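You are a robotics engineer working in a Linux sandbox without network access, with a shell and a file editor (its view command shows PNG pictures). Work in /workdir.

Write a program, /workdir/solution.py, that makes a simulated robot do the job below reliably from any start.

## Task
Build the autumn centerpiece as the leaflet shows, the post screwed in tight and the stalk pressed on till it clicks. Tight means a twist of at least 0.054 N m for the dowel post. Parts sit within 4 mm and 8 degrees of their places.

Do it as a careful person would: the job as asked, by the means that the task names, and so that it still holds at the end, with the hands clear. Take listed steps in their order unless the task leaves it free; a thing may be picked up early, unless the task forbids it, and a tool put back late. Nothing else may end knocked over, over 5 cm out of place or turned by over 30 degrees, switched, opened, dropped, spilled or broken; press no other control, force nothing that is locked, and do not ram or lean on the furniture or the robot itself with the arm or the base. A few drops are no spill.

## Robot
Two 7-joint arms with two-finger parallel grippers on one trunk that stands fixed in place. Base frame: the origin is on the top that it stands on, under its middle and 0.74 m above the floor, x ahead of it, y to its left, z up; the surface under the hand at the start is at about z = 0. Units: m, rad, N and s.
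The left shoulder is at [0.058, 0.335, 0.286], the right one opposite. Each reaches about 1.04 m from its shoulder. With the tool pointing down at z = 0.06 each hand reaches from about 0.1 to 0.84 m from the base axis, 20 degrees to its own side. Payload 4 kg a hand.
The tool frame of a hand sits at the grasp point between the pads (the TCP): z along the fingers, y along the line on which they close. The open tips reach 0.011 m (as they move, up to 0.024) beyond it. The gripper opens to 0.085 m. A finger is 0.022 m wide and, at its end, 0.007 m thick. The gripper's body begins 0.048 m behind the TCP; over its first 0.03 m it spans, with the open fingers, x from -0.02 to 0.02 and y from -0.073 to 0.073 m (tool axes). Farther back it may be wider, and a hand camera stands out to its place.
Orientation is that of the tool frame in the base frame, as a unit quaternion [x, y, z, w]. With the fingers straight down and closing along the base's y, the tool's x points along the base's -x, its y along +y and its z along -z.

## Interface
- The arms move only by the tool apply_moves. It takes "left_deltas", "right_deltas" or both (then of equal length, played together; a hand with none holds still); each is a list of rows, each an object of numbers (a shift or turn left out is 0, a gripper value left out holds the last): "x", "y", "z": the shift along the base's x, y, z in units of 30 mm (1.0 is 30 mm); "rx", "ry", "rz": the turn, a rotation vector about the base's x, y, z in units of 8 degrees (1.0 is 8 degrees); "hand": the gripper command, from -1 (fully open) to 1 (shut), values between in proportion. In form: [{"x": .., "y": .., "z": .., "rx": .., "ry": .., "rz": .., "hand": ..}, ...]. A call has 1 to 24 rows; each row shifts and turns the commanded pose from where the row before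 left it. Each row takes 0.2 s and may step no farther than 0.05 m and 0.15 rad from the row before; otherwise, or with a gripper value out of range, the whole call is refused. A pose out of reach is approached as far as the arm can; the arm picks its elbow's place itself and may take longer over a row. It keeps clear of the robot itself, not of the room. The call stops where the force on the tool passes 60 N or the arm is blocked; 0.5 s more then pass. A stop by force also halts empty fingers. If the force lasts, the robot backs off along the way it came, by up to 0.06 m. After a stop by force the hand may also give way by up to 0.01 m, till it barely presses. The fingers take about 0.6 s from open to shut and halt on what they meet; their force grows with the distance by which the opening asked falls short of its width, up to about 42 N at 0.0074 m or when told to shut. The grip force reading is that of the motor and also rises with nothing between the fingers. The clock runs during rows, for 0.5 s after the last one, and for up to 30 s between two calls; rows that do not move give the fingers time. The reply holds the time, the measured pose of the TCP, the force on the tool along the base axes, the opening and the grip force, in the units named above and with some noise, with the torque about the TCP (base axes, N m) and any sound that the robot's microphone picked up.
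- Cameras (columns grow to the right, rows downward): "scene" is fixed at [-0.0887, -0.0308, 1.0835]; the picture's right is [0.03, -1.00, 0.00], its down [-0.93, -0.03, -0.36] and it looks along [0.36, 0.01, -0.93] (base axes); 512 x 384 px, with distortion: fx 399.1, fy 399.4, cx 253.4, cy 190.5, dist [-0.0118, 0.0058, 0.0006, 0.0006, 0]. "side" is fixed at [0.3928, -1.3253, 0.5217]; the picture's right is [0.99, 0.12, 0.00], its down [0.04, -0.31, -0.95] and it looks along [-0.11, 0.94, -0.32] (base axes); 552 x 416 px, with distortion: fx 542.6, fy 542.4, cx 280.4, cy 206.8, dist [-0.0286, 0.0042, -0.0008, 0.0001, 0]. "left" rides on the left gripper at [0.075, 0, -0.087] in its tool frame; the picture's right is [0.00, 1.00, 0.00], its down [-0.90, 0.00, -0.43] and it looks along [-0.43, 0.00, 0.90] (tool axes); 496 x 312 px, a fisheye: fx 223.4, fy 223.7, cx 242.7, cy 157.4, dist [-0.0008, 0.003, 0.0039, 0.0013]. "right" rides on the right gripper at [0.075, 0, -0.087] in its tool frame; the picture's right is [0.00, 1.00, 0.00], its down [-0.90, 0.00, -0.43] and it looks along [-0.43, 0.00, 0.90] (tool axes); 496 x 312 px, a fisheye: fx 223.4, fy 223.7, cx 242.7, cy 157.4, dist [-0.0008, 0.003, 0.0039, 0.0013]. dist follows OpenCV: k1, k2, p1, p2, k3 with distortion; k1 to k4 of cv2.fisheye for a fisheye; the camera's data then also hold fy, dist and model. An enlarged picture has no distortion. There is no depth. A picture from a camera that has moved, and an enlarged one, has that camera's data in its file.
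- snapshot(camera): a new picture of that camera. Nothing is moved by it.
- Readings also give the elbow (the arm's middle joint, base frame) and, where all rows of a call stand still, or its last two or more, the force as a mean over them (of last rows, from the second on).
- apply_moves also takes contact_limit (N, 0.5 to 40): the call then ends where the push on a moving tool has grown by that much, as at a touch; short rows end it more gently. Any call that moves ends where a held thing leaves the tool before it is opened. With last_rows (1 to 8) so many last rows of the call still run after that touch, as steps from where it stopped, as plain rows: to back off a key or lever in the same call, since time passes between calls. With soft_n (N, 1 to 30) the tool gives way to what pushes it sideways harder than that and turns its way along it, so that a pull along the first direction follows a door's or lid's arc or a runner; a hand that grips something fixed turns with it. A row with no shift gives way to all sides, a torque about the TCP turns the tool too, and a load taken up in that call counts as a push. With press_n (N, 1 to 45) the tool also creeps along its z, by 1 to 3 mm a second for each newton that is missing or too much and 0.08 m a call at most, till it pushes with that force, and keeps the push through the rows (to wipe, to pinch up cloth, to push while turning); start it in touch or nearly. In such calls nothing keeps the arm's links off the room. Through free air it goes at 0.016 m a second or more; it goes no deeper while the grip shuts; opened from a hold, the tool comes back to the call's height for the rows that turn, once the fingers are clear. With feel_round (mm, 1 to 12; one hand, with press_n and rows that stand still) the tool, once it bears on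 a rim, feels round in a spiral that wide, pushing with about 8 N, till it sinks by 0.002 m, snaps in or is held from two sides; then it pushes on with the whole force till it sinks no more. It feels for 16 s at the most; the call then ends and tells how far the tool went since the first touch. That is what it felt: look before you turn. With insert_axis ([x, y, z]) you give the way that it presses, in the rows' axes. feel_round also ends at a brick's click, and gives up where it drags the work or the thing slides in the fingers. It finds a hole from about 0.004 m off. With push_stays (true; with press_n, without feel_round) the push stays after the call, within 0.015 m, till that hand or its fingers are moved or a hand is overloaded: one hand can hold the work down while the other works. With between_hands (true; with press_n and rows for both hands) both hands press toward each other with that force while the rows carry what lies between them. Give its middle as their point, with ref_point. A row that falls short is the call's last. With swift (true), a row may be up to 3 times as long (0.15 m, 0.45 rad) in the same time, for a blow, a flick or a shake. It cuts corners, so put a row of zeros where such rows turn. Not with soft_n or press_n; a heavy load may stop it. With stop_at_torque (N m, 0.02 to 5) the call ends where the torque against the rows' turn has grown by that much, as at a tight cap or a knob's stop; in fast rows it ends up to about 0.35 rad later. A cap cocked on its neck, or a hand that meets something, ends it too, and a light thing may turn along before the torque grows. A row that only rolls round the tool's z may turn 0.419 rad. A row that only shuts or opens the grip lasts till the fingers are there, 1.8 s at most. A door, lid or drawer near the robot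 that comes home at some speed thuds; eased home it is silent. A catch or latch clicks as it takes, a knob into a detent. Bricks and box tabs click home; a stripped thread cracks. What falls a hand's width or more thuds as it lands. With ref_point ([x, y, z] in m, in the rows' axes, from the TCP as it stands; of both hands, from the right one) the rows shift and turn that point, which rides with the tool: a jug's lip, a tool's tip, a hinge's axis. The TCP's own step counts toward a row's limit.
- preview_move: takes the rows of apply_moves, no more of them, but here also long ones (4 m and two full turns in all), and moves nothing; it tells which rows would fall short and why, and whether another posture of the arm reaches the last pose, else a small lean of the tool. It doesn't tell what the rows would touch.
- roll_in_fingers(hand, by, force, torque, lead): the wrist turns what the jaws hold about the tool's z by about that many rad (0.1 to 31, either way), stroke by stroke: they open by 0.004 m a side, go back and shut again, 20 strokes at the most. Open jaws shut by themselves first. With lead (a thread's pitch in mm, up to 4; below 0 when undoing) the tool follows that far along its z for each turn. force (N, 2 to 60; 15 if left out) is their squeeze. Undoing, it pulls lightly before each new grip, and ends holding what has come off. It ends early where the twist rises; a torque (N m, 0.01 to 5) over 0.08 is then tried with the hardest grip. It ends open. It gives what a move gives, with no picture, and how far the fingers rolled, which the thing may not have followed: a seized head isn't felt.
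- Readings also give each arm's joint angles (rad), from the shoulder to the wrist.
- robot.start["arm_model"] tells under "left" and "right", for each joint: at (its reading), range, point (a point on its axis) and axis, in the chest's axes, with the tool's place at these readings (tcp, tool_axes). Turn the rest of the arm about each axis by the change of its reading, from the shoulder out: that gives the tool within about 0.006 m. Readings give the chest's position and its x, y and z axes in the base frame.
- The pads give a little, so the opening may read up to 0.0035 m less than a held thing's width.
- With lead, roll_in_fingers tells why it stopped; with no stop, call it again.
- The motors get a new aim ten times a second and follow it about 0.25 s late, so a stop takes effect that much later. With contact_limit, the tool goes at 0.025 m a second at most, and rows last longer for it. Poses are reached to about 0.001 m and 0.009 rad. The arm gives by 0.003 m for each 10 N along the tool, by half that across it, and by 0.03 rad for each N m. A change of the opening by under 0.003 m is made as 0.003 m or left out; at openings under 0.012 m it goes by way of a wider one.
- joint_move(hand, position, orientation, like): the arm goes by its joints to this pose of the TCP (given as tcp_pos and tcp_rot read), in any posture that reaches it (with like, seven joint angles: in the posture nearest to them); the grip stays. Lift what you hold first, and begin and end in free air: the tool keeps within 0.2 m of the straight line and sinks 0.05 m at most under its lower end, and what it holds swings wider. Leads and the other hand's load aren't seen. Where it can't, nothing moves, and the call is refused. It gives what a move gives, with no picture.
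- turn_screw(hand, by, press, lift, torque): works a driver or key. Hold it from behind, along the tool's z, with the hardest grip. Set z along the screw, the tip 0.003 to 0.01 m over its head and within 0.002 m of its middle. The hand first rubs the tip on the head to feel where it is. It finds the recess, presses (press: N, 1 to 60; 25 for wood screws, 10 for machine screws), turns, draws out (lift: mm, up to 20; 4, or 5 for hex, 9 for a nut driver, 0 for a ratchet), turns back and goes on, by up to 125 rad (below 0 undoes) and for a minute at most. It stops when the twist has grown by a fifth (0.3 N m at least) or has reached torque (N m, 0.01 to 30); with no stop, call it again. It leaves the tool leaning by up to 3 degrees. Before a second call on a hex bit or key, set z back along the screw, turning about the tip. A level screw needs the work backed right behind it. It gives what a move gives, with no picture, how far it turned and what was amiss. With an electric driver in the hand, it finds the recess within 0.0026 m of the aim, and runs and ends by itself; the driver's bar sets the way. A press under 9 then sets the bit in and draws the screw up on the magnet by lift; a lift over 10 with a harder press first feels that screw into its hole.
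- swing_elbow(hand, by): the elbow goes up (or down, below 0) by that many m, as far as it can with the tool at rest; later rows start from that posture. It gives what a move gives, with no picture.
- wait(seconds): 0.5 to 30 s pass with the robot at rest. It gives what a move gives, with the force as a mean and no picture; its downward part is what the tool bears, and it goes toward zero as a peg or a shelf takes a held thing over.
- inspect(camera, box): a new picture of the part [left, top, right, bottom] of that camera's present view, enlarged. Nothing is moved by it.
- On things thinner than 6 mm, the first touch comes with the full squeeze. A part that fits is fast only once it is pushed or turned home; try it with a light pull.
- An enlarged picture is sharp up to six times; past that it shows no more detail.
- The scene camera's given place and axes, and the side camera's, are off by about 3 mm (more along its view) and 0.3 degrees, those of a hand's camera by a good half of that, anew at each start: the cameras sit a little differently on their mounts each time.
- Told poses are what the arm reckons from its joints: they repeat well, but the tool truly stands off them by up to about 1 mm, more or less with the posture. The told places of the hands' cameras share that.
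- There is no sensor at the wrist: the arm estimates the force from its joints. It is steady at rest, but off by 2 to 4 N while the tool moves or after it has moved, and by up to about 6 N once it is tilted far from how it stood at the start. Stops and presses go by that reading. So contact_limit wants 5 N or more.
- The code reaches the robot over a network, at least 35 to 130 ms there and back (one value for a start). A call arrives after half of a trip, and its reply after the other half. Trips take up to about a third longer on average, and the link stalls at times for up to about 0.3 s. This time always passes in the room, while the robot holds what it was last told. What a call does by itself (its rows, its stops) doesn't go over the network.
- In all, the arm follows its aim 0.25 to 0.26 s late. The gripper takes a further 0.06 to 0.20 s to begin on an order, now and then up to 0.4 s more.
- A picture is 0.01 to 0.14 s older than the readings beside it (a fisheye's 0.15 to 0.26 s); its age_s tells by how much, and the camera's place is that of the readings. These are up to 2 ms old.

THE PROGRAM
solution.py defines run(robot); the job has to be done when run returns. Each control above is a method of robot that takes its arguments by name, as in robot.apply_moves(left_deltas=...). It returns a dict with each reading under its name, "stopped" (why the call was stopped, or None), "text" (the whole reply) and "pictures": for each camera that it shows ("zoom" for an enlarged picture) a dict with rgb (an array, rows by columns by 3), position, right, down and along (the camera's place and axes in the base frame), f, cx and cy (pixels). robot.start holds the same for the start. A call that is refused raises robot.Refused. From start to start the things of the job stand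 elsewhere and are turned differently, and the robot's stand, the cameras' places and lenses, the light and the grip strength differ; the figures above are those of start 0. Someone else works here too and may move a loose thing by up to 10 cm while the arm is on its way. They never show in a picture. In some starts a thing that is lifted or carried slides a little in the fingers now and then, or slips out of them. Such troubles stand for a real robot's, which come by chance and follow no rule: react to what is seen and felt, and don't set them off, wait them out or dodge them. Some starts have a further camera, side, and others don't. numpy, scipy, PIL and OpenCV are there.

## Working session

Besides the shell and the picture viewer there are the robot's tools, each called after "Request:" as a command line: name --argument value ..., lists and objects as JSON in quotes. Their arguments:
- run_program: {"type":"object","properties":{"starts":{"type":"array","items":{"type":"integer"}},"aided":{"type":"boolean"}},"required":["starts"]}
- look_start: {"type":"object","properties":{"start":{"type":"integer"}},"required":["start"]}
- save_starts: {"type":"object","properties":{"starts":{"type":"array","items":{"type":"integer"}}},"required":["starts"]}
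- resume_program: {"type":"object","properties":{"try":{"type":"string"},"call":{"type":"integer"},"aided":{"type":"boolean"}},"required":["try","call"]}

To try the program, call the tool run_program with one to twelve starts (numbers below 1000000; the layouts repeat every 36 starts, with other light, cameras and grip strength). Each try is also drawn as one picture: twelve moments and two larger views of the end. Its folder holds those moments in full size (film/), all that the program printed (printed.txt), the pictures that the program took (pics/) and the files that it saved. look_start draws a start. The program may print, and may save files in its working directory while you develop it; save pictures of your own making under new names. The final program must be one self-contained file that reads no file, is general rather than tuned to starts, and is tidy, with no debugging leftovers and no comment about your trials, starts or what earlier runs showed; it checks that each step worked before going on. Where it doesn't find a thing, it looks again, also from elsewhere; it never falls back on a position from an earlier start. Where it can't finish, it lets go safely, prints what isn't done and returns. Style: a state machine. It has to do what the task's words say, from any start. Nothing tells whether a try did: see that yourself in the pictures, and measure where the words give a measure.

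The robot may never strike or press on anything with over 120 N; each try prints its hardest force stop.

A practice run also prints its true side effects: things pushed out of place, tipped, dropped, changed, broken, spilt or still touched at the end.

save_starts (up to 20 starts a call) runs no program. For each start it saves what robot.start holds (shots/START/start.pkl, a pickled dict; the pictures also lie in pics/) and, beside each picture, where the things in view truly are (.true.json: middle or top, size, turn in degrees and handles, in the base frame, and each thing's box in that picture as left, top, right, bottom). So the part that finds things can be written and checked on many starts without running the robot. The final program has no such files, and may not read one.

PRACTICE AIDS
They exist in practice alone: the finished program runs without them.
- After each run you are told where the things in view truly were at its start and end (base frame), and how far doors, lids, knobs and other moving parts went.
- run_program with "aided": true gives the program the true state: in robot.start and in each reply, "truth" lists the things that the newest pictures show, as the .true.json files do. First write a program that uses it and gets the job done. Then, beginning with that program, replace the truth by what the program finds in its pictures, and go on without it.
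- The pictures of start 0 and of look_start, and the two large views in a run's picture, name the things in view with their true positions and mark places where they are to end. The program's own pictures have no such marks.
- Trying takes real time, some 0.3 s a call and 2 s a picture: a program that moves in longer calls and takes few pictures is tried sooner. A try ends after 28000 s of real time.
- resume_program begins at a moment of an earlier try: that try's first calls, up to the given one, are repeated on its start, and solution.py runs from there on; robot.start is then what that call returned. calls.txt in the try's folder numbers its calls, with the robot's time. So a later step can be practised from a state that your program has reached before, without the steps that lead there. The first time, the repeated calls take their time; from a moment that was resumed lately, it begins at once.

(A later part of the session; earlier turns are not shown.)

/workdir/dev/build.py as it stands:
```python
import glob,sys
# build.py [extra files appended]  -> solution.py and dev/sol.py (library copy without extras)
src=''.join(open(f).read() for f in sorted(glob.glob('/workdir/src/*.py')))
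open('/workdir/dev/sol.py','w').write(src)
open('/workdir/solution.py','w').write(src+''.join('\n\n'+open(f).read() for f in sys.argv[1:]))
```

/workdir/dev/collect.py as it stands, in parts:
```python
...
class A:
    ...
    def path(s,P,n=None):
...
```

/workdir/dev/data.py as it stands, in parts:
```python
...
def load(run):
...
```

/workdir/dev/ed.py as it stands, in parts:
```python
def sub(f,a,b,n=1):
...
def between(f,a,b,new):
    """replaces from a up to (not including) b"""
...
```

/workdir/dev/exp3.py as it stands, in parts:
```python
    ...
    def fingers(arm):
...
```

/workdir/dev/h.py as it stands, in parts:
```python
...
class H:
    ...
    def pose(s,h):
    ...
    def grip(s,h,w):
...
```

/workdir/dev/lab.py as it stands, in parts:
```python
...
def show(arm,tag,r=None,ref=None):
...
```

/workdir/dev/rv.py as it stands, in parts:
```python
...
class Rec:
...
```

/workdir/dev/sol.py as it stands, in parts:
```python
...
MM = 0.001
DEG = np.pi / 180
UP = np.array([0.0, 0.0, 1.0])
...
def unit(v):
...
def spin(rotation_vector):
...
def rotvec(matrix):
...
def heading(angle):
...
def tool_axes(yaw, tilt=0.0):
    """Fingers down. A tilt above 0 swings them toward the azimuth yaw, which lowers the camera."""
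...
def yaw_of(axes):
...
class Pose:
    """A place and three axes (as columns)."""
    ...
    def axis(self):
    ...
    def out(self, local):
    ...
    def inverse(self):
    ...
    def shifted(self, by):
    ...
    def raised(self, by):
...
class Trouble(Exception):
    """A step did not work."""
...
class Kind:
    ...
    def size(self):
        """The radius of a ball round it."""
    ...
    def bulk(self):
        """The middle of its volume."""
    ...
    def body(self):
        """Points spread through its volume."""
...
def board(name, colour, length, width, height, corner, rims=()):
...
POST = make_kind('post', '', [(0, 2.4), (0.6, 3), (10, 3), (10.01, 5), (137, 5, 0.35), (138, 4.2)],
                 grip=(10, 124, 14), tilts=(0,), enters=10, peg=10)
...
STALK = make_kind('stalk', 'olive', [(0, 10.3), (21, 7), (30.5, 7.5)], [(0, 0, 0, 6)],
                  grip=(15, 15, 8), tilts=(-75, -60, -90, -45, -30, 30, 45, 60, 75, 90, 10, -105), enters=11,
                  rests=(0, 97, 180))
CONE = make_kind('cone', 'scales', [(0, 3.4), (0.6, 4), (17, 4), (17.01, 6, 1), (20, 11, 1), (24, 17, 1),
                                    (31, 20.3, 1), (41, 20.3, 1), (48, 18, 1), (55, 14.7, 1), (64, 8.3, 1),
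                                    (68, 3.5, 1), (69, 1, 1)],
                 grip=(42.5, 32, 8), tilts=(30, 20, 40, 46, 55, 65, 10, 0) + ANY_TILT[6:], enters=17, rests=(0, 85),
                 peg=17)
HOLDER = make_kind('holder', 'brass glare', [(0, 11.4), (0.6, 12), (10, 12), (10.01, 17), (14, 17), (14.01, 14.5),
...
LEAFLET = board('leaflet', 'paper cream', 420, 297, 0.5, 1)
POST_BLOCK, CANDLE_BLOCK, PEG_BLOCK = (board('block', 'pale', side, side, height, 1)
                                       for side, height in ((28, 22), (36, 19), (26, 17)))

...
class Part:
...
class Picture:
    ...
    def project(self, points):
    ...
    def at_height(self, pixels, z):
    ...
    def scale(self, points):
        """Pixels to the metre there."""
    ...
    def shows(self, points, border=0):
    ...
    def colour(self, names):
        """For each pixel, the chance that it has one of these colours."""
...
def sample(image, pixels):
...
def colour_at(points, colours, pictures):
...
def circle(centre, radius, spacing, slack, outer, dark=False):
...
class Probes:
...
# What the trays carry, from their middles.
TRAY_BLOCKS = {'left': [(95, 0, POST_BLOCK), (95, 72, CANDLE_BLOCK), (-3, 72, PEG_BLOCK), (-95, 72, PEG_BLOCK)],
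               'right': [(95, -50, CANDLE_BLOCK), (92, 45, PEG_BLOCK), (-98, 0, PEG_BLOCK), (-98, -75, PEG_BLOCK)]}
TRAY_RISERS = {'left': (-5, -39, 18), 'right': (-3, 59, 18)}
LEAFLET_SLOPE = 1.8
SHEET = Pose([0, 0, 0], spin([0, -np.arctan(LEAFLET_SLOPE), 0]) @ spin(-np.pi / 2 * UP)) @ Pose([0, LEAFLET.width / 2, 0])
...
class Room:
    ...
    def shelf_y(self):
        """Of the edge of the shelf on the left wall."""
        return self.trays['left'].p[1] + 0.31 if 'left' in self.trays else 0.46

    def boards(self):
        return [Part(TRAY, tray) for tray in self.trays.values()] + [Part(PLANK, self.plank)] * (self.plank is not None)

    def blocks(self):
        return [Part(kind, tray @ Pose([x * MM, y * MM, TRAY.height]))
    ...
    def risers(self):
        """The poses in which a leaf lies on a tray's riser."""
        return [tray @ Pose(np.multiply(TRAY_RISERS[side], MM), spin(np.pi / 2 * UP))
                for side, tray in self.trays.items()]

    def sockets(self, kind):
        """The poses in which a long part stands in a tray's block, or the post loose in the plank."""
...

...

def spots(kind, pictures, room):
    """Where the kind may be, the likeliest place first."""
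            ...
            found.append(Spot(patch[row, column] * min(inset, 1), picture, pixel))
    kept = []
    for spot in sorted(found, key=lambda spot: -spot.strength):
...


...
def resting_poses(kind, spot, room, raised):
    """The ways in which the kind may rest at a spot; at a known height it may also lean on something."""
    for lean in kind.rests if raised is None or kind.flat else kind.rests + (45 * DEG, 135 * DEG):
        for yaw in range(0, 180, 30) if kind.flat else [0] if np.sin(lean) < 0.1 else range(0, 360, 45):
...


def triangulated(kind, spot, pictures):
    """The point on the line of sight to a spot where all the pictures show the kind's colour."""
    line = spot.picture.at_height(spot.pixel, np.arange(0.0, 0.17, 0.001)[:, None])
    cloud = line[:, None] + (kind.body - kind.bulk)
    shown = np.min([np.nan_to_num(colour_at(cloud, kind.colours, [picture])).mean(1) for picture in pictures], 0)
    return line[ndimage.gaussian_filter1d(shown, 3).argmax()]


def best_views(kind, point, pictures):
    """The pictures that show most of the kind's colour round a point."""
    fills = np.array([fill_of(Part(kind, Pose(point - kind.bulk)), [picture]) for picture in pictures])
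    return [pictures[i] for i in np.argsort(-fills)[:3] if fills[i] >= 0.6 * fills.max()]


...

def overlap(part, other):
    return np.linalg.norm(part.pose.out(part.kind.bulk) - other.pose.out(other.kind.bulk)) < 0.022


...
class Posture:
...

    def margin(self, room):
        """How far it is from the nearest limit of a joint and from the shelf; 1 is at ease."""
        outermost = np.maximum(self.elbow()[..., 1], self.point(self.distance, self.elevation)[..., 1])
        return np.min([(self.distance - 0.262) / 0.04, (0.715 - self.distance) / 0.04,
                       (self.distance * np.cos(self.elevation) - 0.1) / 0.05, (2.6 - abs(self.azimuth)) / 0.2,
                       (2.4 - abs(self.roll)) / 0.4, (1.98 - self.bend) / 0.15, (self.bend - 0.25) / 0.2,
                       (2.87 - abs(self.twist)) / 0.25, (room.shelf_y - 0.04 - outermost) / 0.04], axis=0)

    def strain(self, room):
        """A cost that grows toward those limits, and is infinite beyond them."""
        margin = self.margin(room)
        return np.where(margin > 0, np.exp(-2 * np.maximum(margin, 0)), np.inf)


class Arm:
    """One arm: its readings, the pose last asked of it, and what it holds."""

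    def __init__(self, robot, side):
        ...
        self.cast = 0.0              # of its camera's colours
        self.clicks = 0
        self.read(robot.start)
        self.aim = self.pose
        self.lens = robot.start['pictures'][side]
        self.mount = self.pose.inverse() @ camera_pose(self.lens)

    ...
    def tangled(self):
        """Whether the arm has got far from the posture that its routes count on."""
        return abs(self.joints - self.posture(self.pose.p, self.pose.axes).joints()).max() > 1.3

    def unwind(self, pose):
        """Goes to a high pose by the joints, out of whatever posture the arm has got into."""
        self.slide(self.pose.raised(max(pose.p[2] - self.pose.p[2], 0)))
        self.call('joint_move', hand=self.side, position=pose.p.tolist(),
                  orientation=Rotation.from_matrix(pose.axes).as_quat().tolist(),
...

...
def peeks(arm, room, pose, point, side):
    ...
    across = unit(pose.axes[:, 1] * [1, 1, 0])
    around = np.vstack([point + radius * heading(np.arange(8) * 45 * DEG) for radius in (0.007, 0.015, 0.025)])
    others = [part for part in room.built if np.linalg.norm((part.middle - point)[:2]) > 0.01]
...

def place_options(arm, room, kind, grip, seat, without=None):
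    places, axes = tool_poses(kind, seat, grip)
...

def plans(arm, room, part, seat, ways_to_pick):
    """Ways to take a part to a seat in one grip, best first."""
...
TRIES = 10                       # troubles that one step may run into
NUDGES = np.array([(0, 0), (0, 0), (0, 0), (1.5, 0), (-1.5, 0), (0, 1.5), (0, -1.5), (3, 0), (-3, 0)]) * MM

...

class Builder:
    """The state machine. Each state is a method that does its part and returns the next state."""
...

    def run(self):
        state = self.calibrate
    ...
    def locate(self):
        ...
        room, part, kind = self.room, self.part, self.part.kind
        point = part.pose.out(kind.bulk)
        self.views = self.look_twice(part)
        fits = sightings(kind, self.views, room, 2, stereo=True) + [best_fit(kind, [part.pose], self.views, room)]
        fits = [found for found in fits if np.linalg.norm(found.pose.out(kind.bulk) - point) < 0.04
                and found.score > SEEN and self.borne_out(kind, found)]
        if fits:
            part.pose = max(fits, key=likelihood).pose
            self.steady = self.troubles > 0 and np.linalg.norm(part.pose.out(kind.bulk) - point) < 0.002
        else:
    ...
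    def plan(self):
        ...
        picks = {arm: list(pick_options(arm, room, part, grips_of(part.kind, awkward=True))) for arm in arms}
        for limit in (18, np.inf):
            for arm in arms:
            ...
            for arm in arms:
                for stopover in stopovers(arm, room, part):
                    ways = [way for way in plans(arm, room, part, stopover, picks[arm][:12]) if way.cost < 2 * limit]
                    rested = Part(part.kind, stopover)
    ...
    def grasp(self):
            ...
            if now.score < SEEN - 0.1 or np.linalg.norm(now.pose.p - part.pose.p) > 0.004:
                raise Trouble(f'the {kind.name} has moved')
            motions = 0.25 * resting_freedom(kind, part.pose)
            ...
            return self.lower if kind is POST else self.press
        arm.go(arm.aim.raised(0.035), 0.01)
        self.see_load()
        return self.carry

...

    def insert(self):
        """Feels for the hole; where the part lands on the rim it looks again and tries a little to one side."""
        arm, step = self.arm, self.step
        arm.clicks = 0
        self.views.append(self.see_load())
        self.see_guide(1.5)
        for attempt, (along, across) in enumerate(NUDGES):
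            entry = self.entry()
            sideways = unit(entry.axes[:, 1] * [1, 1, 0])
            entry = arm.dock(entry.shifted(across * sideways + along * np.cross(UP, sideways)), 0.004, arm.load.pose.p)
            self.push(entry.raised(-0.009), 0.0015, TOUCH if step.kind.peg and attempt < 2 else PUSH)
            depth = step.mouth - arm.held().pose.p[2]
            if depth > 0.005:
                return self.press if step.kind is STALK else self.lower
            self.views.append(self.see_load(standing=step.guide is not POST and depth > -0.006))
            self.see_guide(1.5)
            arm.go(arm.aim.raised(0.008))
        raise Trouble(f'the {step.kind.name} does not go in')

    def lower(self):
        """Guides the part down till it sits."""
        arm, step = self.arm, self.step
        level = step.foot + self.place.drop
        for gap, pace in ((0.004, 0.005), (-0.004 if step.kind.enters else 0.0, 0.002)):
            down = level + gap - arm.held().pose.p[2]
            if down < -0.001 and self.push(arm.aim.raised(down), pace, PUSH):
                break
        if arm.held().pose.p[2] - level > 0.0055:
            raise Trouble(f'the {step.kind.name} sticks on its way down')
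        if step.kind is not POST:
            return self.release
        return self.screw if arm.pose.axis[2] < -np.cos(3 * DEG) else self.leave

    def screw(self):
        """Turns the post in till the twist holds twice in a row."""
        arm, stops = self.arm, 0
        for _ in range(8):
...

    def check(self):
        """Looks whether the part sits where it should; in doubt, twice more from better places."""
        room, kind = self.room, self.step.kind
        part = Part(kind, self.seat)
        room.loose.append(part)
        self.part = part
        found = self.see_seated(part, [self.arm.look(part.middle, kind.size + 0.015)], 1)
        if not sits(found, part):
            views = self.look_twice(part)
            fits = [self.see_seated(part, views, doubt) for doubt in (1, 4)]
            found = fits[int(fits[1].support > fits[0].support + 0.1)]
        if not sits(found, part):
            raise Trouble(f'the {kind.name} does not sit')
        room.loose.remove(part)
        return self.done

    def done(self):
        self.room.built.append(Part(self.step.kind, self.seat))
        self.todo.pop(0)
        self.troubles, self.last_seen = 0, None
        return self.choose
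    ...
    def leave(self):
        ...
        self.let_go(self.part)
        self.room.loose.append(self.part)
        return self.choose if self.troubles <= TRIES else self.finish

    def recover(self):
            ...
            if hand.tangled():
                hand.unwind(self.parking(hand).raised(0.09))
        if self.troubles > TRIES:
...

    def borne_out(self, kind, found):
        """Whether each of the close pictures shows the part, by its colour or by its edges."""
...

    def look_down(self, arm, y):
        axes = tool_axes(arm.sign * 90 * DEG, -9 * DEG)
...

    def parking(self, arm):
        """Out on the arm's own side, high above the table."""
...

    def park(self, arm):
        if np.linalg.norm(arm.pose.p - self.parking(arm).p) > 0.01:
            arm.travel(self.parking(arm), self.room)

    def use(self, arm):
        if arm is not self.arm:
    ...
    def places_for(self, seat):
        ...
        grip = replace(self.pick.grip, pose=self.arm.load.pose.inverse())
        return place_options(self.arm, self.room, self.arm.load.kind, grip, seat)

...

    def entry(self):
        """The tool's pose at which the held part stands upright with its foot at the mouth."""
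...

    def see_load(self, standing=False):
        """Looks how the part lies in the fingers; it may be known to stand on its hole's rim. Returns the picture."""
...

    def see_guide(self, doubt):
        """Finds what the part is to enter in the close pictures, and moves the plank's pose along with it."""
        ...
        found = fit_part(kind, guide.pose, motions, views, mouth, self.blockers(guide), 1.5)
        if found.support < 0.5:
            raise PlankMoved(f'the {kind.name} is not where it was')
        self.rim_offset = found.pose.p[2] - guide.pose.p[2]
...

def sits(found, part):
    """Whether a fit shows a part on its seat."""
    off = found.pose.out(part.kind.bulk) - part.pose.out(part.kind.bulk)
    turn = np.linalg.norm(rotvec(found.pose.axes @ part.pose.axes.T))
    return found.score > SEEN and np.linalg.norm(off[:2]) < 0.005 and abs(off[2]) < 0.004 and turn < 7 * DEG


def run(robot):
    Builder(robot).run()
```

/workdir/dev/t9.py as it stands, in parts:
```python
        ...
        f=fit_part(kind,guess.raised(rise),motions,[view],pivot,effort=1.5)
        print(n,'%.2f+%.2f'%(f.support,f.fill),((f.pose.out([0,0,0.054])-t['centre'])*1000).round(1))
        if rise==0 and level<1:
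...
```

View /workdir/m.png

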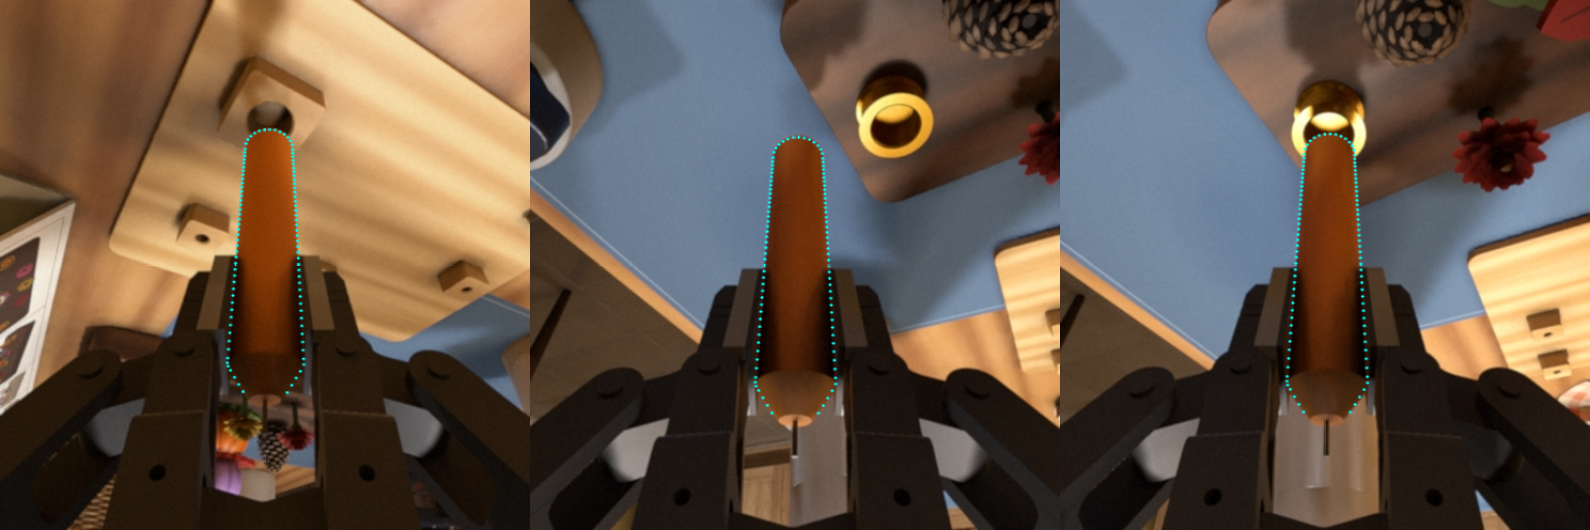

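```bash
cd /workdir && rm -rf /tmp/src_022 && cp -r src /tmp/src_022 && cat dev/ed.py && cat > /tmp/e.py <<'E'
import sys; sys.path.insert(0,'/workdir/dev')
from ed import *
# ---- kit
sub('b_kit',"grip=(15, 15, 8), tilts=(-75","grip=(15, 20, 8), tilts=(-75")
sub('b_kit',"""ANY_TILT[6:], enters=17, rests=(0, 85),
                 peg=17)""","""ANY_TILT[6:], enters=17,
                 rests=(0, 104, 65), peg=17)""")
sub('b_kit',"""POST_BLOCK, CANDLE_BLOCK, PEG_BLOCK = (board('block', 'pale', side, side, height, 1)
                                       for side, height in ((28, 22), (36, 19), (26, 17)))""",
"""POST_BLOCK, CANDLE_BLOCK, PEG_BLOCK, RISER = (board('block', 'pale', side, side, height, 1)
                                              for side, height in ((28, 22), (36, 19), (26, 17), (26, 9)))""")
# ---- room
between('d1_room',"TRAY_BLOCKS = ","LEAFLET_SLOPE = ","""TRAY_BLOCKS = {
    'left': [(95, 0, POST_BLOCK), (95, 72, CANDLE_BLOCK), (-3, 72, PEG_BLOCK), (-95, 72, PEG_BLOCK), (-5, -39, RISER)],
    'right': [(95, -50, CANDLE_BLOCK), (92, 45, PEG_BLOCK), (-98, 0, PEG_BLOCK), (-98, -75, PEG_BLOCK), (-3, 59, RISER)]}
""")
sub('d1_room',"""        return self.trays['left'].p[1] + 0.31 if 'left' in self.trays else 0.46
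""","""        return self.trays['left'].p[1] + 0.31

    def parking(self, arm):
        \"\"\"Where an idle hand waits: out on its own side, high above the table.\"\"\"
        return Pose([0.33, self.trays[arm.side].p[1] + 0.15 * arm.sign, 0.27], tool_axes(arm.sign * 90 * DEG))
""")
between('d1_room',"        return [tray @ Pose(np.multiply(TRAY_RISERS","    def sockets","""        return [block.pose @ Pose(RISER.height * UP, spin(np.pi / 2 * UP))
                for block in self.blocks() if block.kind is RISER]

""")
sub('d2_find',"kind.rests + (45 * DEG, 135 * DEG)","kind.rests + (40 * DEG, 145 * DEG)")
# ---- arm
between('e_arm',"    def margin(self, room):","    def strain",'''    def margin(self, room):
        """How far it is from a joint's limit, the shelf, the camera's mast and the idle arm; 1 is at ease."""
        elbow, wrist, (place, axes) = self.elbow(), self.point(self.distance, self.elevation), self.tool()
        limb = np.concatenate([np.linspace(place - 0.045 * axes[..., 2], wrist, 5), [(2 * wrist + elbow) / 3]])
        x, y, z = np.moveaxis(limb, -1, 0)
        gaps = [np.hypot(x - 0.014 + 0.25 * z, y) - 0.082]
        gaps += [np.hypot(x - pole[0], y - pole[1]) - 0.12
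                 for pole in (self.arm.other.shoulder, room.parking(self.arm.other).p)]
        outermost = np.maximum(elbow[..., 1], wrist[..., 1])
        return np.min([(self.distance - 0.262) / 0.04, (0.715 - self.distance) / 0.04,
                       (self.distance * np.cos(self.elevation) - 0.1) / 0.05, (2.6 - abs(self.azimuth)) / 0.2,
                       (2.4 - abs(self.roll)) / 0.4, (1.98 - self.bend) / 0.15, (self.bend - 0.25) / 0.2,
                       (2.87 - abs(self.twist)) / 0.25, (room.shelf_y - 0.04 - outermost) / 0.04,
                       np.min(gaps, (0, 1)) / 0.04], axis=0)

''')
sub('e_arm',"""        self.clicks = 0
        self.read(robot.start)""","""        self.clicks = 0
        self.blocked = False         # whether it has failed to follow a route
        self.read(robot.start)""")
sub('e_arm',"""        return abs(self.joints - self.posture(self.pose.p, self.pose.axes).joints()).max() > 1.3""",
"""        return self.blocked or abs(self.joints - self.posture(self.pose.p, self.pose.axes).joints()).max() > 1.3""")
sub('e_arm',"""        self.slide(self.pose.raised(max(pose.p[2] - self.pose.p[2], 0)))
""","""        self.blocked = False
        self.slide(self.pose.raised(max(pose.p[2] - self.pose.p[2], 0)))
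""")
sub('e_arm',"""            self.aim = self.pose
            raise Trouble(f'the {self.side} arm fell""","""            self.aim, self.blocked = self.pose, True
            raise Trouble(f'the {self.side} arm fell""")
# ---- plan
sub('f_plan',"""    around = np.vstack([point + radius * heading(np.arange(8) * 45 * DEG) for radius in (0.007, 0.015, 0.025)])""",
"""    around = np.vstack([point + radius * heading(np.arange(8) * 45 * DEG) - depth * UP
                        for radius, depth in ((0.007, 0.0), (0.007, 0.012), (0.015, 0.0), (0.025, 0.0))])""")
between('f_plan',"def place_options","def plans",'''def place_options(arm, room, kind, grip, seat, without=None, gap=0.0005):
    """The ways to hold a part at a seat. Rings may be let go high up, and pegs once they are half in."""
    places, axes = tool_poses(kind, seat, grip)
    opening = min(grip.span + 0.008, OPEN)
    balls = np.vstack([hand_balls(grip.width), hand_balls(opening)])
    prisms = nearby(room.obstacles(without), seat.p)
    highest, price = (kind.enters / 2, 600) if kind.enters else (0.012, 150)
    options = []
    for drop in (0.0,) if kind in (POST, STALK) else np.arange(0, highest + 0.001, 0.004):
        costs = crowding(arm, room, balls, places + drop * UP, axes, prisms, gap) + price * drop
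        options += options_of(costs, places + drop * UP, axes, opening=opening, drop=drop)
    return options


''')
# ---- job
between('g_job',"NUDGES = ","class Builder",'''NUDGES = [(0.0, 0.0)] * 2 + [radius * heading(np.array(angle * DEG))[:2] for radius, angles in
                             ((1.5 * MM, (0, 180, 60, 240, 120, 300)), (3 * MM, (0, 180, 90, 270))) for angle in angles]


class PlankMoved(Trouble):
    """What a part is to enter wasn't seen at its place."""


class PartMoved(Trouble):
    """A part wasn't seen between the open fingers."""


''')
sub('g_job',"self.steady = self.troubles > 0 and np.linalg.norm(part.pose.out(kind.bulk) - point) < 0.002",
"self.steady = isinstance(self.trouble, PartMoved) and overlap(part, former, 0.002)")
sub('g_job',"""        point = part.pose.out(kind.bulk)
        self.views = self.look_twice(part)
        fits = sightings(kind, self.views, room, 2, stereo=True) + [best_fit(kind, [part.pose], self.views, room)]
        fits = [found for found in fits if np.linalg.norm(found.pose.out(kind.bulk) - point) < 0.04
                and found.score > SEEN and self.borne_out(kind, found)]
""","""        point, former = part.pose.out(kind.bulk), replace(part)
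        self.views = self.look_twice(part)
        fits = self.seen_near(part, [best_fit(kind, [part.pose], self.views, room)])
""")
between('g_job',"    def borne_out","    def look_down",'''    def seen_near(self, part, fits):
        """Of these fits and new ones, those near a part that both close pictures bear out, by colour or by edges."""
        kind, kept = part.kind, []
        for found in fits + sightings(kind, self.views, self.room, 2, stereo=True):
            seen = Part(kind, found.pose)
            fill = min(fill_of(seen, [view]) for view in self.views)
            borne_out = found.weakest + 0.6 * fill > SEEN - 0.05 and (fill > 0.3 or found.weakest > 0.85)
            if borne_out and found.score > SEEN and overlap(seen, part, 0.04):
                kept.append(found)
        return kept

''')
sub('d2_find',"""def overlap(part, other):
    return np.linalg.norm(part.pose.out(part.kind.bulk) - other.pose.out(other.kind.bulk)) < 0.022""",
"""def overlap(part, other, within=0.022):
    return np.linalg.norm(part.pose.out(part.kind.bulk) - other.pose.out(other.kind.bulk)) < within""")
sub('g_job',"raise Trouble(f'the {kind.name} has moved')","raise PartMoved(f'the {kind.name} has moved')")
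sub('g_job',"for limit in (18, np.inf):","for limit in (18 + 3 * self.troubles, np.inf):")
sub('g_job',"""                for stopover in stopovers(arm, room, part):
""","""                places = stopovers(arm, room, part)
                for stopover in self.random.permutation(places) if self.troubles > 1 else places:
""")
sub('g_job',"""        arm.go(arm.aim.raised(0.035), 0.01)
        self.see_load()
""","""        arm.go(arm.aim.raised(0.035), 0.01)
        self.see_load(anew=not kind.flat)
""")
between('g_job',"    def insert(self):","    def screw",'''    def insert(self):
        """Feels for the hole; where the part lands on the rim it looks again and tries a little to one side."""
        arm, step = self.arm, self.step
        arm.clicks = 0
        self.views.append(self.see_load())
        self.see_guide(1.5)
        for attempt, (along, across) in enumerate(NUDGES):
            entry = self.entry()
            if np.linalg.norm(rotvec(entry.axes @ self.place.pose.axes.T)) > 6 * DEG:
                raise Trouble(f'the {step.kind.name} has turned in the fingers')
            sideways = unit(entry.axes[:, 1] * [1, 1, 0])
            entry = entry.shifted(across * sideways + along * np.cross(UP, sideways))
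            entry = arm.dock(entry, 0.005 if attempt else 0.012, arm.load.pose.p)
            self.push(entry.raised(-0.009), 0.0015, TOUCH if step.kind.peg and attempt < 2 else PUSH)
            if self.depth() > 0.005:
                return self.press if step.kind is STALK else self.lower
            self.views.append(self.see_load(standing=step.guide is not POST))
            self.see_guide(1.5)
            arm.go(arm.aim.raised(0.008))
        raise Trouble(f'the {step.kind.name} does not go in')

    def lower(self):
        """Guides the part down till it sits."""
        arm, step, drop = self.arm, self.step, self.place.drop
        for gap, pace in ((0.004, 0.005), (-0.004 if step.kind.enters and not drop else 0.0, 0.002)):
            down = step.foot + drop + gap - arm.held().pose.p[2]
            if down < -0.001 and self.push(arm.aim.raised(down), pace, PUSH):
                break
        if arm.held().pose.p[2] > step.foot + drop + 0.0055:
            self.see_load(standing=step.guide is not POST)
            raise Trouble(f'the {step.kind.name} sticks on its way down')
        if step.kind is not POST:
            return self.release
        return self.screw if arm.pose.axis[2] < -np.cos(3 * DEG) else self.leave

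''')
between('g_job',"    def check(self):","    def done",'''    def check(self):
        """Looks whether the part sits where it should; in doubt, twice more and for any pose that fits better."""
        room, kind = self.room, self.step.kind
        part = self.part = Part(kind, self.seat)
        room.loose.append(part)
        found = self.see_seated(part, [self.arm.look(part.middle, kind.size + 0.015)], 1)
        if found.support < SEEN or not sits(found, part):
            self.views = self.look_twice(part)
            found = self.see_seated(part, self.views, 1)
            rivals = self.seen_near(part, [self.see_seated(part, self.views, 4)])
            found = max([found] + [rival for rival in rivals if rival.support > found.support + 0.1], key=likelihood)
        if not sits(found, part):
            raise Trouble(f'the {kind.name} does not sit')
        room.loose.remove(part)
        return self.done

''')
sub('g_job',"self.troubles, self.last_seen = 0, None","self.trouble, self.troubles, self.last_seen = None, 0, None")
sub('g_job',"""        self.room.loose.append(self.part)
        return self.choose if""","""        self.room.loose.append(self.part)
        self.troubles += 1
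        return self.choose if""")
sub('g_job',"hand.unwind(self.parking(hand).raised(0.09))","hand.unwind(room.parking(hand).raised(0.09))")
between('g_job',"    def parking(self, arm):","    def use(",'''    def park(self, arm):
        if np.linalg.norm(arm.pose.p - self.room.parking(arm).p) > 0.01:
            arm.travel(self.room.parking(arm), self.room)

''')
sub('g_job',"return place_options(self.arm, self.room, self.arm.load.kind, grip, seat)","return place_options(self.arm, self.room, self.arm.load.kind, grip, seat, gap=-0.0015)")
sub('g_job',"""    def entry(self):""","""    def depth(self):
        \"\"\"How far the held part has entered.\"\"\"
        return self.step.mouth - self.arm.held().pose.p[2]

    def entry(self):""")
between('g_job',"    def see_load(self","    def see_guide",'''    def see_load(self, standing=False, anew=False):
        """Looks how the part lies in the fingers; it may be known to stand on its hole's rim. Returns the picture."""
        arm, kind = self.arm, self.arm.load.kind
        view = arm.look(arm.held().middle, kind.size + 0.02)
        guess = view.tool @ arm.load.pose
        if standing:
            best = fit_held(kind, guess.raised(self.step.mouth + self.rim_offset - guess.p[2]), view, 0.8, 0.3, 4)
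        else:
            best = find_held(kind, guess, view, anew)
        if best.support < 0.5:
            raise Trouble(f'the {kind.name} is not seen in the fingers')
        arm.load.pose = view.tool.inverse() @ best.pose
        return view

''')
sub('g_job',"""        if found.support < 0.5:
            raise PlankMoved(""","""        hidden = found.pose is guide.pose
        if found.support < 0.5 and not hidden:
            raise PlankMoved(""")
between('g_job',"def sits(","def run(",'''def sits(found, part):
    """Whether a fit shows a part on its seat, upright and, if it is a leaf, lengthwise."""
    off = found.pose.out(part.kind.bulk) - part.pose.out(part.kind.bulk)
    lengthwise = abs(found.pose.axes[:, 0] @ part.pose.axes[:, 0]) if part.kind.flat else 1
    return (found.score > SEEN and np.linalg.norm(off[:2]) < 0.005 and abs(off[2]) < 0.004
            and min(found.pose.axis[2], lengthwise) > np.cos(7 * DEG))


''')
sub('d2_find',"def overlap(part",'''def fit_held(kind, guess, view, level, upright, turn, effort=1.5):
    """A fit of a part in the fingers, which may have slid by so many millimetres and turned by so many degrees."""
    motions = np.c_[freedom((level, 0.5, upright), axes=spin(yaw_of(view.tool.axes) * UP)),
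                    freedom(turn=(turn, turn, turn * kind.flat), axes=guess.axes)]
    pivot = view.tool.out([0, 0, fingertip(view.opening) - kind.grip_depth])
    return fit_part(kind, guess, motions, [view], pivot, effort=effort)


def find_held(kind, guess, view, anew):
    """The farther a held part seems to have moved, the better it has to show. A new load may lie any way round."""
    fits = [(fit_held(kind, guess.raised(rise), view, *sizes), handicap) for rise, *sizes, handicap in (
        (0, 0.8, 0.8, 1.5, 0), (-0.003, 0.8, 1.5, 1.5, 0.06), (0, 3, 3, 6, 0.1), (0, 8, 8, 15, 0.18))]
    if anew:
        turns = [view.tool.axes @ [aside, about, 0] * DEG for about in range(-150, 210, 30) for aside in (-20, 20)]
        guesses = [moved(guess, guess.out(kind.bulk), np.r_[0, 0, 0, turn]) for turn in turns]
        rough = max((fit_held(kind, pose, view, 4, 4, 12, 0.4) for pose in guesses), key=lambda found: found.score)
        fits.append((fit_held(kind, rough.pose, view, 2, 2, 5), 0.18))
    return max(fits, key=lambda pair: pair[0].score - pair[1])[0]


def overlap(part''')
E
python3 /tmp/e.py && python3 dev/build.py && python3 -c "import sys; sys.path.insert(0,'dev'); import sol"
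```

```text
def sub(f,a,b,n=1):
    s=open('/workdir/src/'+f).read(); assert s.count(a)>=1,(f,a); assert n==0 or s.count(a)==n,(f,a,s.count(a)); open('/workdir/src/'+f,'w').write(s.replace(a,b))
def between(f,a,b,new):
    """replaces from a up to (not including) b"""
    s=open('/workdir/src/'+f).read(); i=s.index(a); j=s.index(b,i+1) if b else len(s); open('/workdir/src/'+f,'w').write(s[:i]+new+s[j:])Traceback (most recent call last):
  File "/tmp/e.py", line 4, in <module>
    sub('b_kit',"grip=(15, 15, 8), tilts=(-75","grip=(15, 20, 8), tilts=(-75")
    ~~~^^^^^^^^^^^^^^^^^^^^^^^^^^^^^^^^^^^^^^^^^^^^^^^^^^^^^^^^^^^^^^^^^^^^^^^
  File "/workdir/dev/ed.py", line 2, in sub
    s=open('/workdir/src/'+f).read(); assert s.count(a)>=1,(f,a); assert n==0 or s.count(a)==n,(f,a,s.count(a)); open('/workdir/src/'+f,'w').write(s.replace(a,b))
      ~~~~^^^^^^^^^^^^^^^^^^^
FileNotFoundError: [Errno 2] No such file or directory: '/workdir/src/b_kit'
```

```bash
cd /workdir && sed -i "s#'/workdir/src/'+f#'/workdir/src/'+f.removesuffix('.py')+'.py'#g" dev/ed.py && python3 /tmp/e.py && python3 dev/build.py && python3 -c "import sys; sys.path.insert(0,'dev'); import sol" && cat > dev/t10.py <<'E'
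# offline: new-load search on every first in-hand picture
import sys; sys.path.insert(0,'/workdir/dev')
from rv import *
import time
for r in sys.argv[1:]:
    R=Rec(r); out=[]
    for n,v in R.pics.items():
        if v['state']=='grasp' and v['load'] and not KINDS[v['load'][0]].flat and n<135:
            view=R[n]; kind=view.load.kind; t=time.time()
            a=find_held(kind,view.load.pose,view,False); b=find_held(kind,view.load.pose,view,True)
            if b.score!=a.score: out.append('%d %s %.2f->%.2f turned %.0f tilt %.0f/%s'%(n,kind.name,a.score,b.score,np.degrees(np.arccos(a.pose.axis@b.pose.axis)),np.degrees(np.arccos(b.pose.axis[2])),[t['tilt'] for t in v['truth'] if np.linalg.norm(t['centre']-view.load.middle)<0.03]))
            R.cache.clear()
    print(r,out,'%.1f'%(time.time()-t),flush=True)
E
(python3 dev/t10.py 022_start{2,1,3,5,7,8} & python3 dev/t10.py 022_start{6,10,11,13,4}; wait)
```

```text
022_start6 ['122 cone 1.34->1.45 turned 135 tilt 151/[149]'] 6.6
022_start2 ['111 cone 1.14->1.65 turned 93 tilt 157/[108]'] 7.0
022_start1 [] 6.8
022_start10 [] 2.5
022_start3 [] 3.9
022_start11 [] 8.2
022_start13 [] 7.8
022_start5 [] 5.6
022_start4 [] 1.4
022_start7 [] 2.8
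022_start8 [] 1.7
```

```bash
cd /workdir && cat > dev/t11.py <<'E'
import sys; sys.path.insert(0,'/workdir/dev')
from rv import *
import time
ims=[]
R=Rec('022_start2'); view=R[111]; b=find_held(CONE,view.load.pose,view,True); im=view.raw.copy(); draw(im,view,edges_of(CONE,b.pose,view)); ims.append(im)
print([ (t['centre'],t['tilt']) for t in view.v['truth'] if 'cone' in t['name']], b.pose.out([0,0,0.0345]),b.support)
for r,ns in (('022_start2',(98,99)),('022_start2',(107,108)),('022_start6',(114,115)),('022_start6',(118,119)),('022_start6',(95,96)),('022_start4',(98,99))):
    R=Rec(r); V=[R[n] for n in ns]; room=R.room(ns[0]); t=time.time()
    F=sightings(CONE,V,room,2,True)
    tr=min((t for t in V[0].v['truth'] if 'cone' in t['name']),key=lambda t:np.linalg.norm(t['centre']-V[0].focus))
    print(r,ns,'true tilt',tr['tilt'],[('%.2f+%.2f'%(f.support,f.fill),'%.0f'%np.degrees(np.arccos(f.pose.axis[2])),((f.pose.out([0,0,0.0345])-tr['centre'])*1000).round()) for f in F],'%.0fs'%(time.time()-t))
    im=V[0].raw.copy()
    if F: draw(im,V[0],edges_of(CONE,F[0].pose,V[0]))
    ims.append(im)
sheet(ims,4,w=400)
E
python3 dev/t11.py
```

```text
[([0.323, 0.083, 0.048], 0), ([0.424, -0.119, 0.056], 108)] [ 0.43 -0.12  0.06] 1.0785559325288618
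022_start2 (98, 99) true tilt 108 [('0.75+0.44', '45', array([-24., -17., -27.]))] 3s
022_start2 (107, 108) true tilt 108 [('1.26+0.92', '107', array([ 1., -1.,  0.]))] 5s
022_start6 (114, 115) true tilt 149 [('0.70+0.74', '62', array([  5.,  19., -30.]))] 5s
022_start6 (118, 119) true tilt 149 [('1.09+0.95', '38', array([ 1., -1., -5.]))] 5s
022_start6 (95, 96) true tilt 108 [('0.78+0.93', '0', array([ 10., -13., -22.]))] 5s
022_start4 (98, 99) true tilt 99 [] 3s
```

View /workdir/m.png

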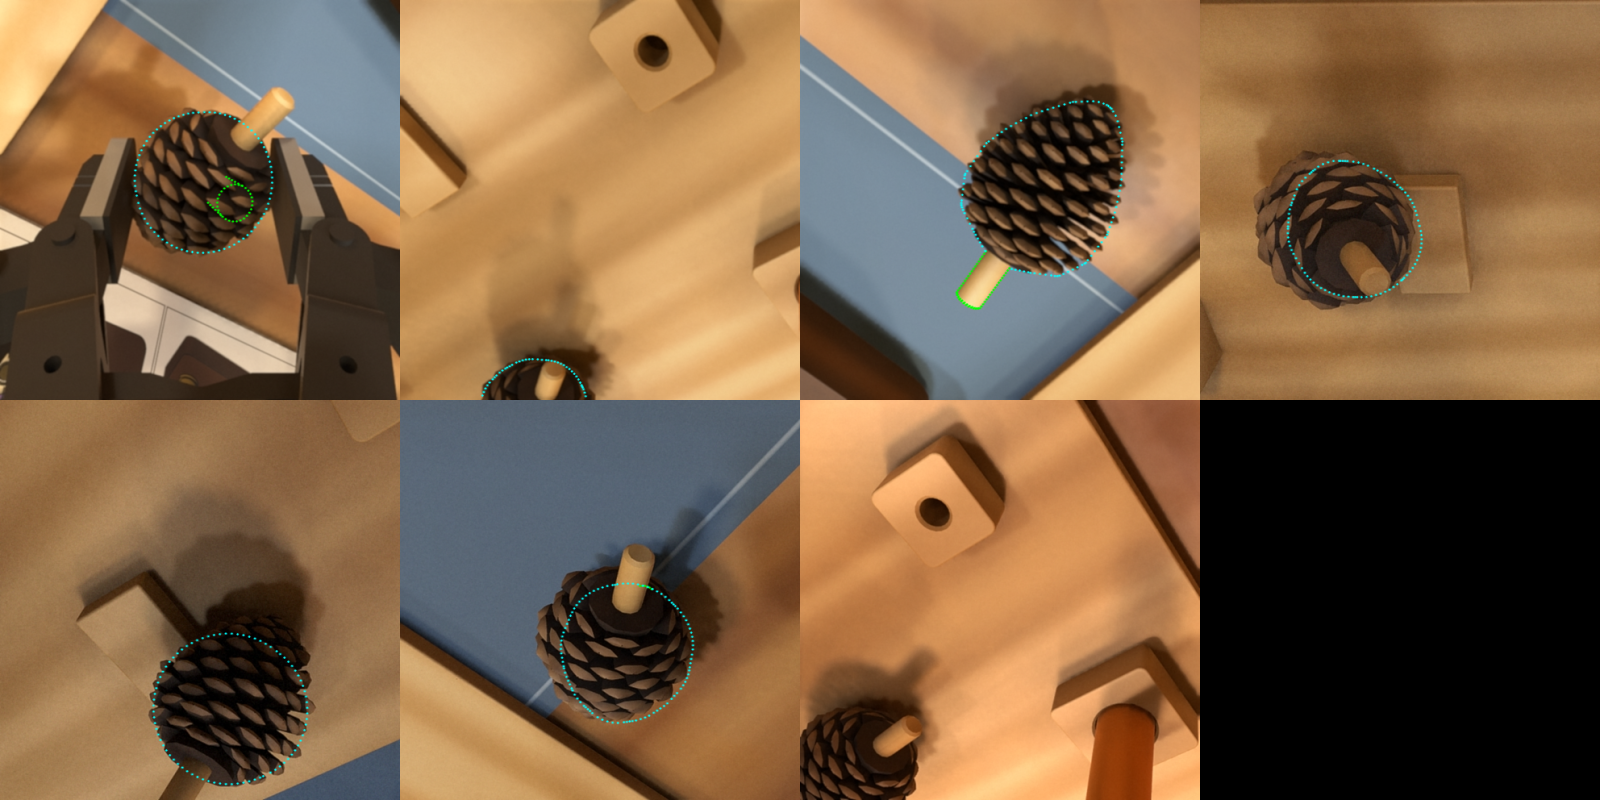

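```bash
cd /workdir && cat > dev/t12.py <<'E'
import sys; sys.path.insert(0,'/workdir/dev')
from rv import *
ims=[]
for r,ns in (('022_start6',(114,115)),('022_start6',(95,96))):
    R=Rec(r); V=[R[n] for n in ns]; room=R.room(ns[0]); kind=CONE
    tr=min((t for t in V[0].v['truth'] if 'cone' in t['name']),key=lambda t:np.linalg.norm(t['centre']-V[0].focus))
    S=spots(kind,V,room)
    for spot in S[:2]:
        line = spot.picture.at_height(spot.pixel, np.arange(0.0, 0.1, 0.008)[:, None]); cloud = line[:, None] + (kind.body - kind.bulk)
        print(spot.picture.n,spot.pixel.round(),tr['centre'],triangulated(kind,spot,V).round(3))
        for P in V: print('   ',np.nan_to_num(colour_at(cloud,kind.colours,[P])).mean(1).round(2))
    for P in V:
        im=(P.raw*0.5).astype(np.uint8); im[...,1]+=(P.colour(kind.colours)*120).astype(np.uint8)
        for s in S:
            if s.picture is P: cv2.circle(im,tuple(s.pixel.astype(int)),5,(255,0,0),-1)
        ims.append(im)
sheet(ims,4,w=400)
E
python3 dev/t12.py
```

```text
114 [157. 266.] [0.364, 0.222, 0.041] [0.38 0.23 0.01]
    [0.73 0.7  0.66 0.64 0.62 0.6  0.57 0.57 0.54 0.51 0.47 0.46 0.44]
    [0.61 0.74 0.81 0.86 0.87 0.77 0.67 0.57 0.43 0.24 0.16 0.07 0.01]
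96 [201. 299.] [0.402, -0.165, 0.021] [ 0.41 -0.17  0.  ]
    [0.86 0.85 0.84 0.81 0.76 0.68 0.54 0.34 0.16 0.07 0.01 0.   0.  ]
    [0.95 0.94 0.93 0.93 0.92 0.91 0.88 0.84 0.8  0.73 0.68 0.6  0.55]
```

View /workdir/m.png

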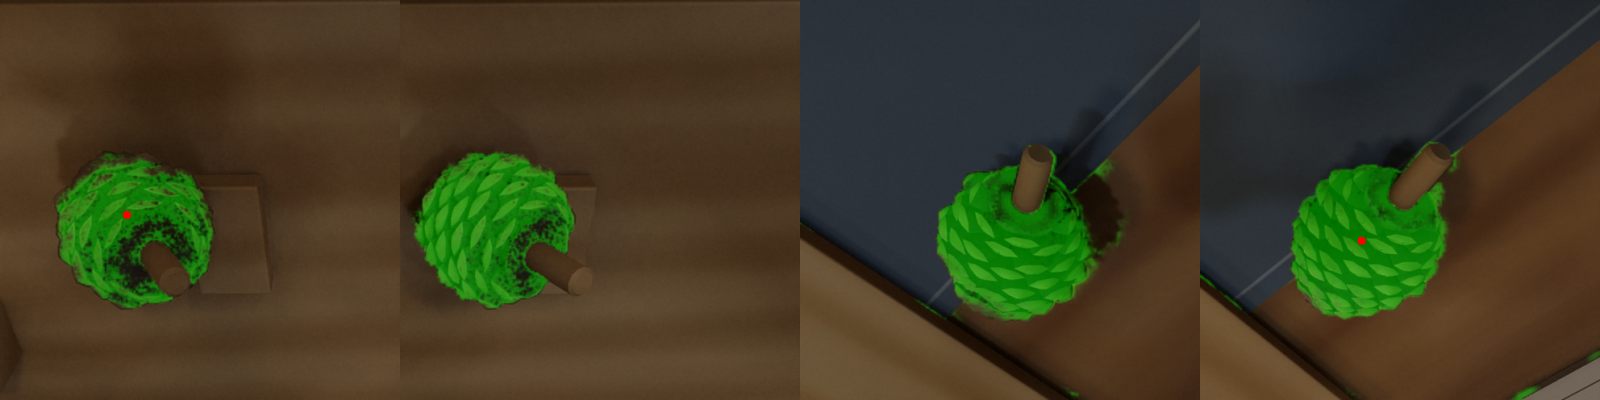

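```bash
cd /workdir && cp dev/sol.py /tmp/sol_old.py && cat > /tmp/e.py <<'E'
import sys; sys.path.insert(0,'/workdir/dev')
from ed import *
between('d2_find',"def spots(kind","    kept = []",'''def patches(kind, picture):
    """A small map that peaks on patches of the kind's colour and size, its scale to the picture, and that size."""
    zoom = 400 / picture.scale(picture.focus)
    chance = cv2.resize(picture.colour(kind.colours), None, fx=zoom, fy=zoom, interpolation=cv2.INTER_AREA)
    blur = 400 * np.sqrt(kind.body.var(0).sum() / 3) * 1.4
    return cv2.GaussianBlur(chance, (0, 0), blur) - cv2.GaussianBlur(chance, (0, 0), 2 * blur), zoom, blur


def spots(kind, pictures, room):
    """Where the kind may be, the likeliest place first."""
    found = []
    for picture in pictures if kind.colours else ():
        patch, zoom, blur = patches(kind, picture)
        for row, column in np.argwhere((patch > 0.08) & (patch == ndimage.maximum_filter(patch, 7))):
            pixel = (np.array([column, row]) + 0.5) / zoom - 0.5
            inset = min(*pixel, *(picture.size - pixel)) * zoom / (2.5 * blur)
            found.append(Spot(patch[row, column] * min(inset, 1), picture, pixel))
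''')
between('d2_find',"def triangulated","def best_views",'''def triangulated(kind, spot, pictures):
    """The point on the line of sight to a spot where the other pictures show a like spot."""
    line = spot.picture.at_height(spot.pixel, np.arange(0.0, 0.17, 0.001)[:, None])
    shown = 0
    for picture in pictures:
        patch, zoom, _ = patches(kind, picture)
        shown += sample(patch, (picture.project(line)[None] + 0.5) * zoom - 0.5)[0] * picture.shows(line)
    return line[shown.argmax()]


''')
E
python3 /tmp/e.py && python3 dev/build.py && cat > dev/t12.py <<'E'
import sys; sys.path.insert(0,'/workdir/dev')
from rv import *
def old(kind, spot, pictures):
    line = spot.picture.at_height(spot.pixel, np.arange(0.0, 0.17, 0.001)[:, None])
    cloud = line[:, None] + (kind.body - kind.bulk)
    shown = np.min([np.nan_to_num(colour_at(cloud, kind.colours, [picture])).mean(1) for picture in pictures], 0)
    return line[ndimage.gaussian_filter1d(shown, 3).argmax()]
E={}
for r in sys.argv[1:]:
    R=Rec(r)
    for f in R.fits:
        if f['tag']=='locate' and f['kind']!='post' and f['pics'][0]<170 and f['support']>1.0+0.12*(f['kind']=='cone'):
            kind=KINDS[f['kind']]; V=[R[n] for n in f['pics']]; room=R.room(f['pics'][0]); p=Pose(*f['pose']).out(kind.bulk)
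            S=spots(kind,V,room)
            if S:
                s=min(S,key=lambda s:np.linalg.norm(s.at(room,kind.bulk[2])-p))
                E.setdefault(kind.name.split()[-1],[]).append([(g(kind,s,V)-p)[2]*1000 for g in (old,triangulated)])
            R.cache.clear()
for k,v in E.items(): v=np.array(v); print(k,len(v),'old',np.percentile(v[:,0],[0,10,50,90,100]).round(),'new',np.percentile(v[:,1],[0,10,50,90,100]).round())
E
python3 dev/t12.py 022_start{1,2,3,4,5,6,7,8,11}; python3 dev/t11.py
```

```text
leaf 19 old [-17. -13.  -8.  -4.  -1.] new [-0. -0.  2.  6.  7.]
pumpkin 28 old [-29.  -9.   2.   8.   9.] new [-12.  -1.   3.  11.  16.]
stalk 12 old [-17.  -8.  -4.  -0.   2.] new [-1. -1.  0.  2.  3.]
cone 33 old [-19. -10.   0.   6.   7.] new [-3. -1.  2.  3.  5.]
holder 16 old [-8. -4.  4. 10. 13.] new [-2. -1.  6. 11. 13.]
dahlia 23 old [-12.  -8.   0.   7.   8.] new [-6. -3.  0.  4.  5.]
candle 6 old [ 9. 10. 11. 16. 17.] new [11. 11. 14. 18. 18.]
[([0.323, 0.083, 0.048], 0), ([0.424, -0.119, 0.056], 108)] [ 0.43 -0.12  0.06] 1.0785559325288618
022_start2 (98, 99) true tilt 108 [('0.93+0.34', '62', array([-2., -2.,  2.]))] 2s
022_start2 (107, 108) true tilt 108 [('1.26+0.92', '107', array([ 1., -1.,  0.]))] 4s
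022_start6 (114, 115) true tilt 149 [('1.37+0.72', '149', array([-0.,  1., -1.]))] 5s
022_start6 (118, 119) true tilt 149 [('1.12+0.94', '61', array([-0., -1., -5.]))] 4s
022_start6 (95, 96) true tilt 108 [('1.10+0.91', '114', array([-0., -2., -1.]))] 4s
022_start4 (98, 99) true tilt 99 [('0.61+0.88', '41', array([-53., -14., -36.]))] 2s
```

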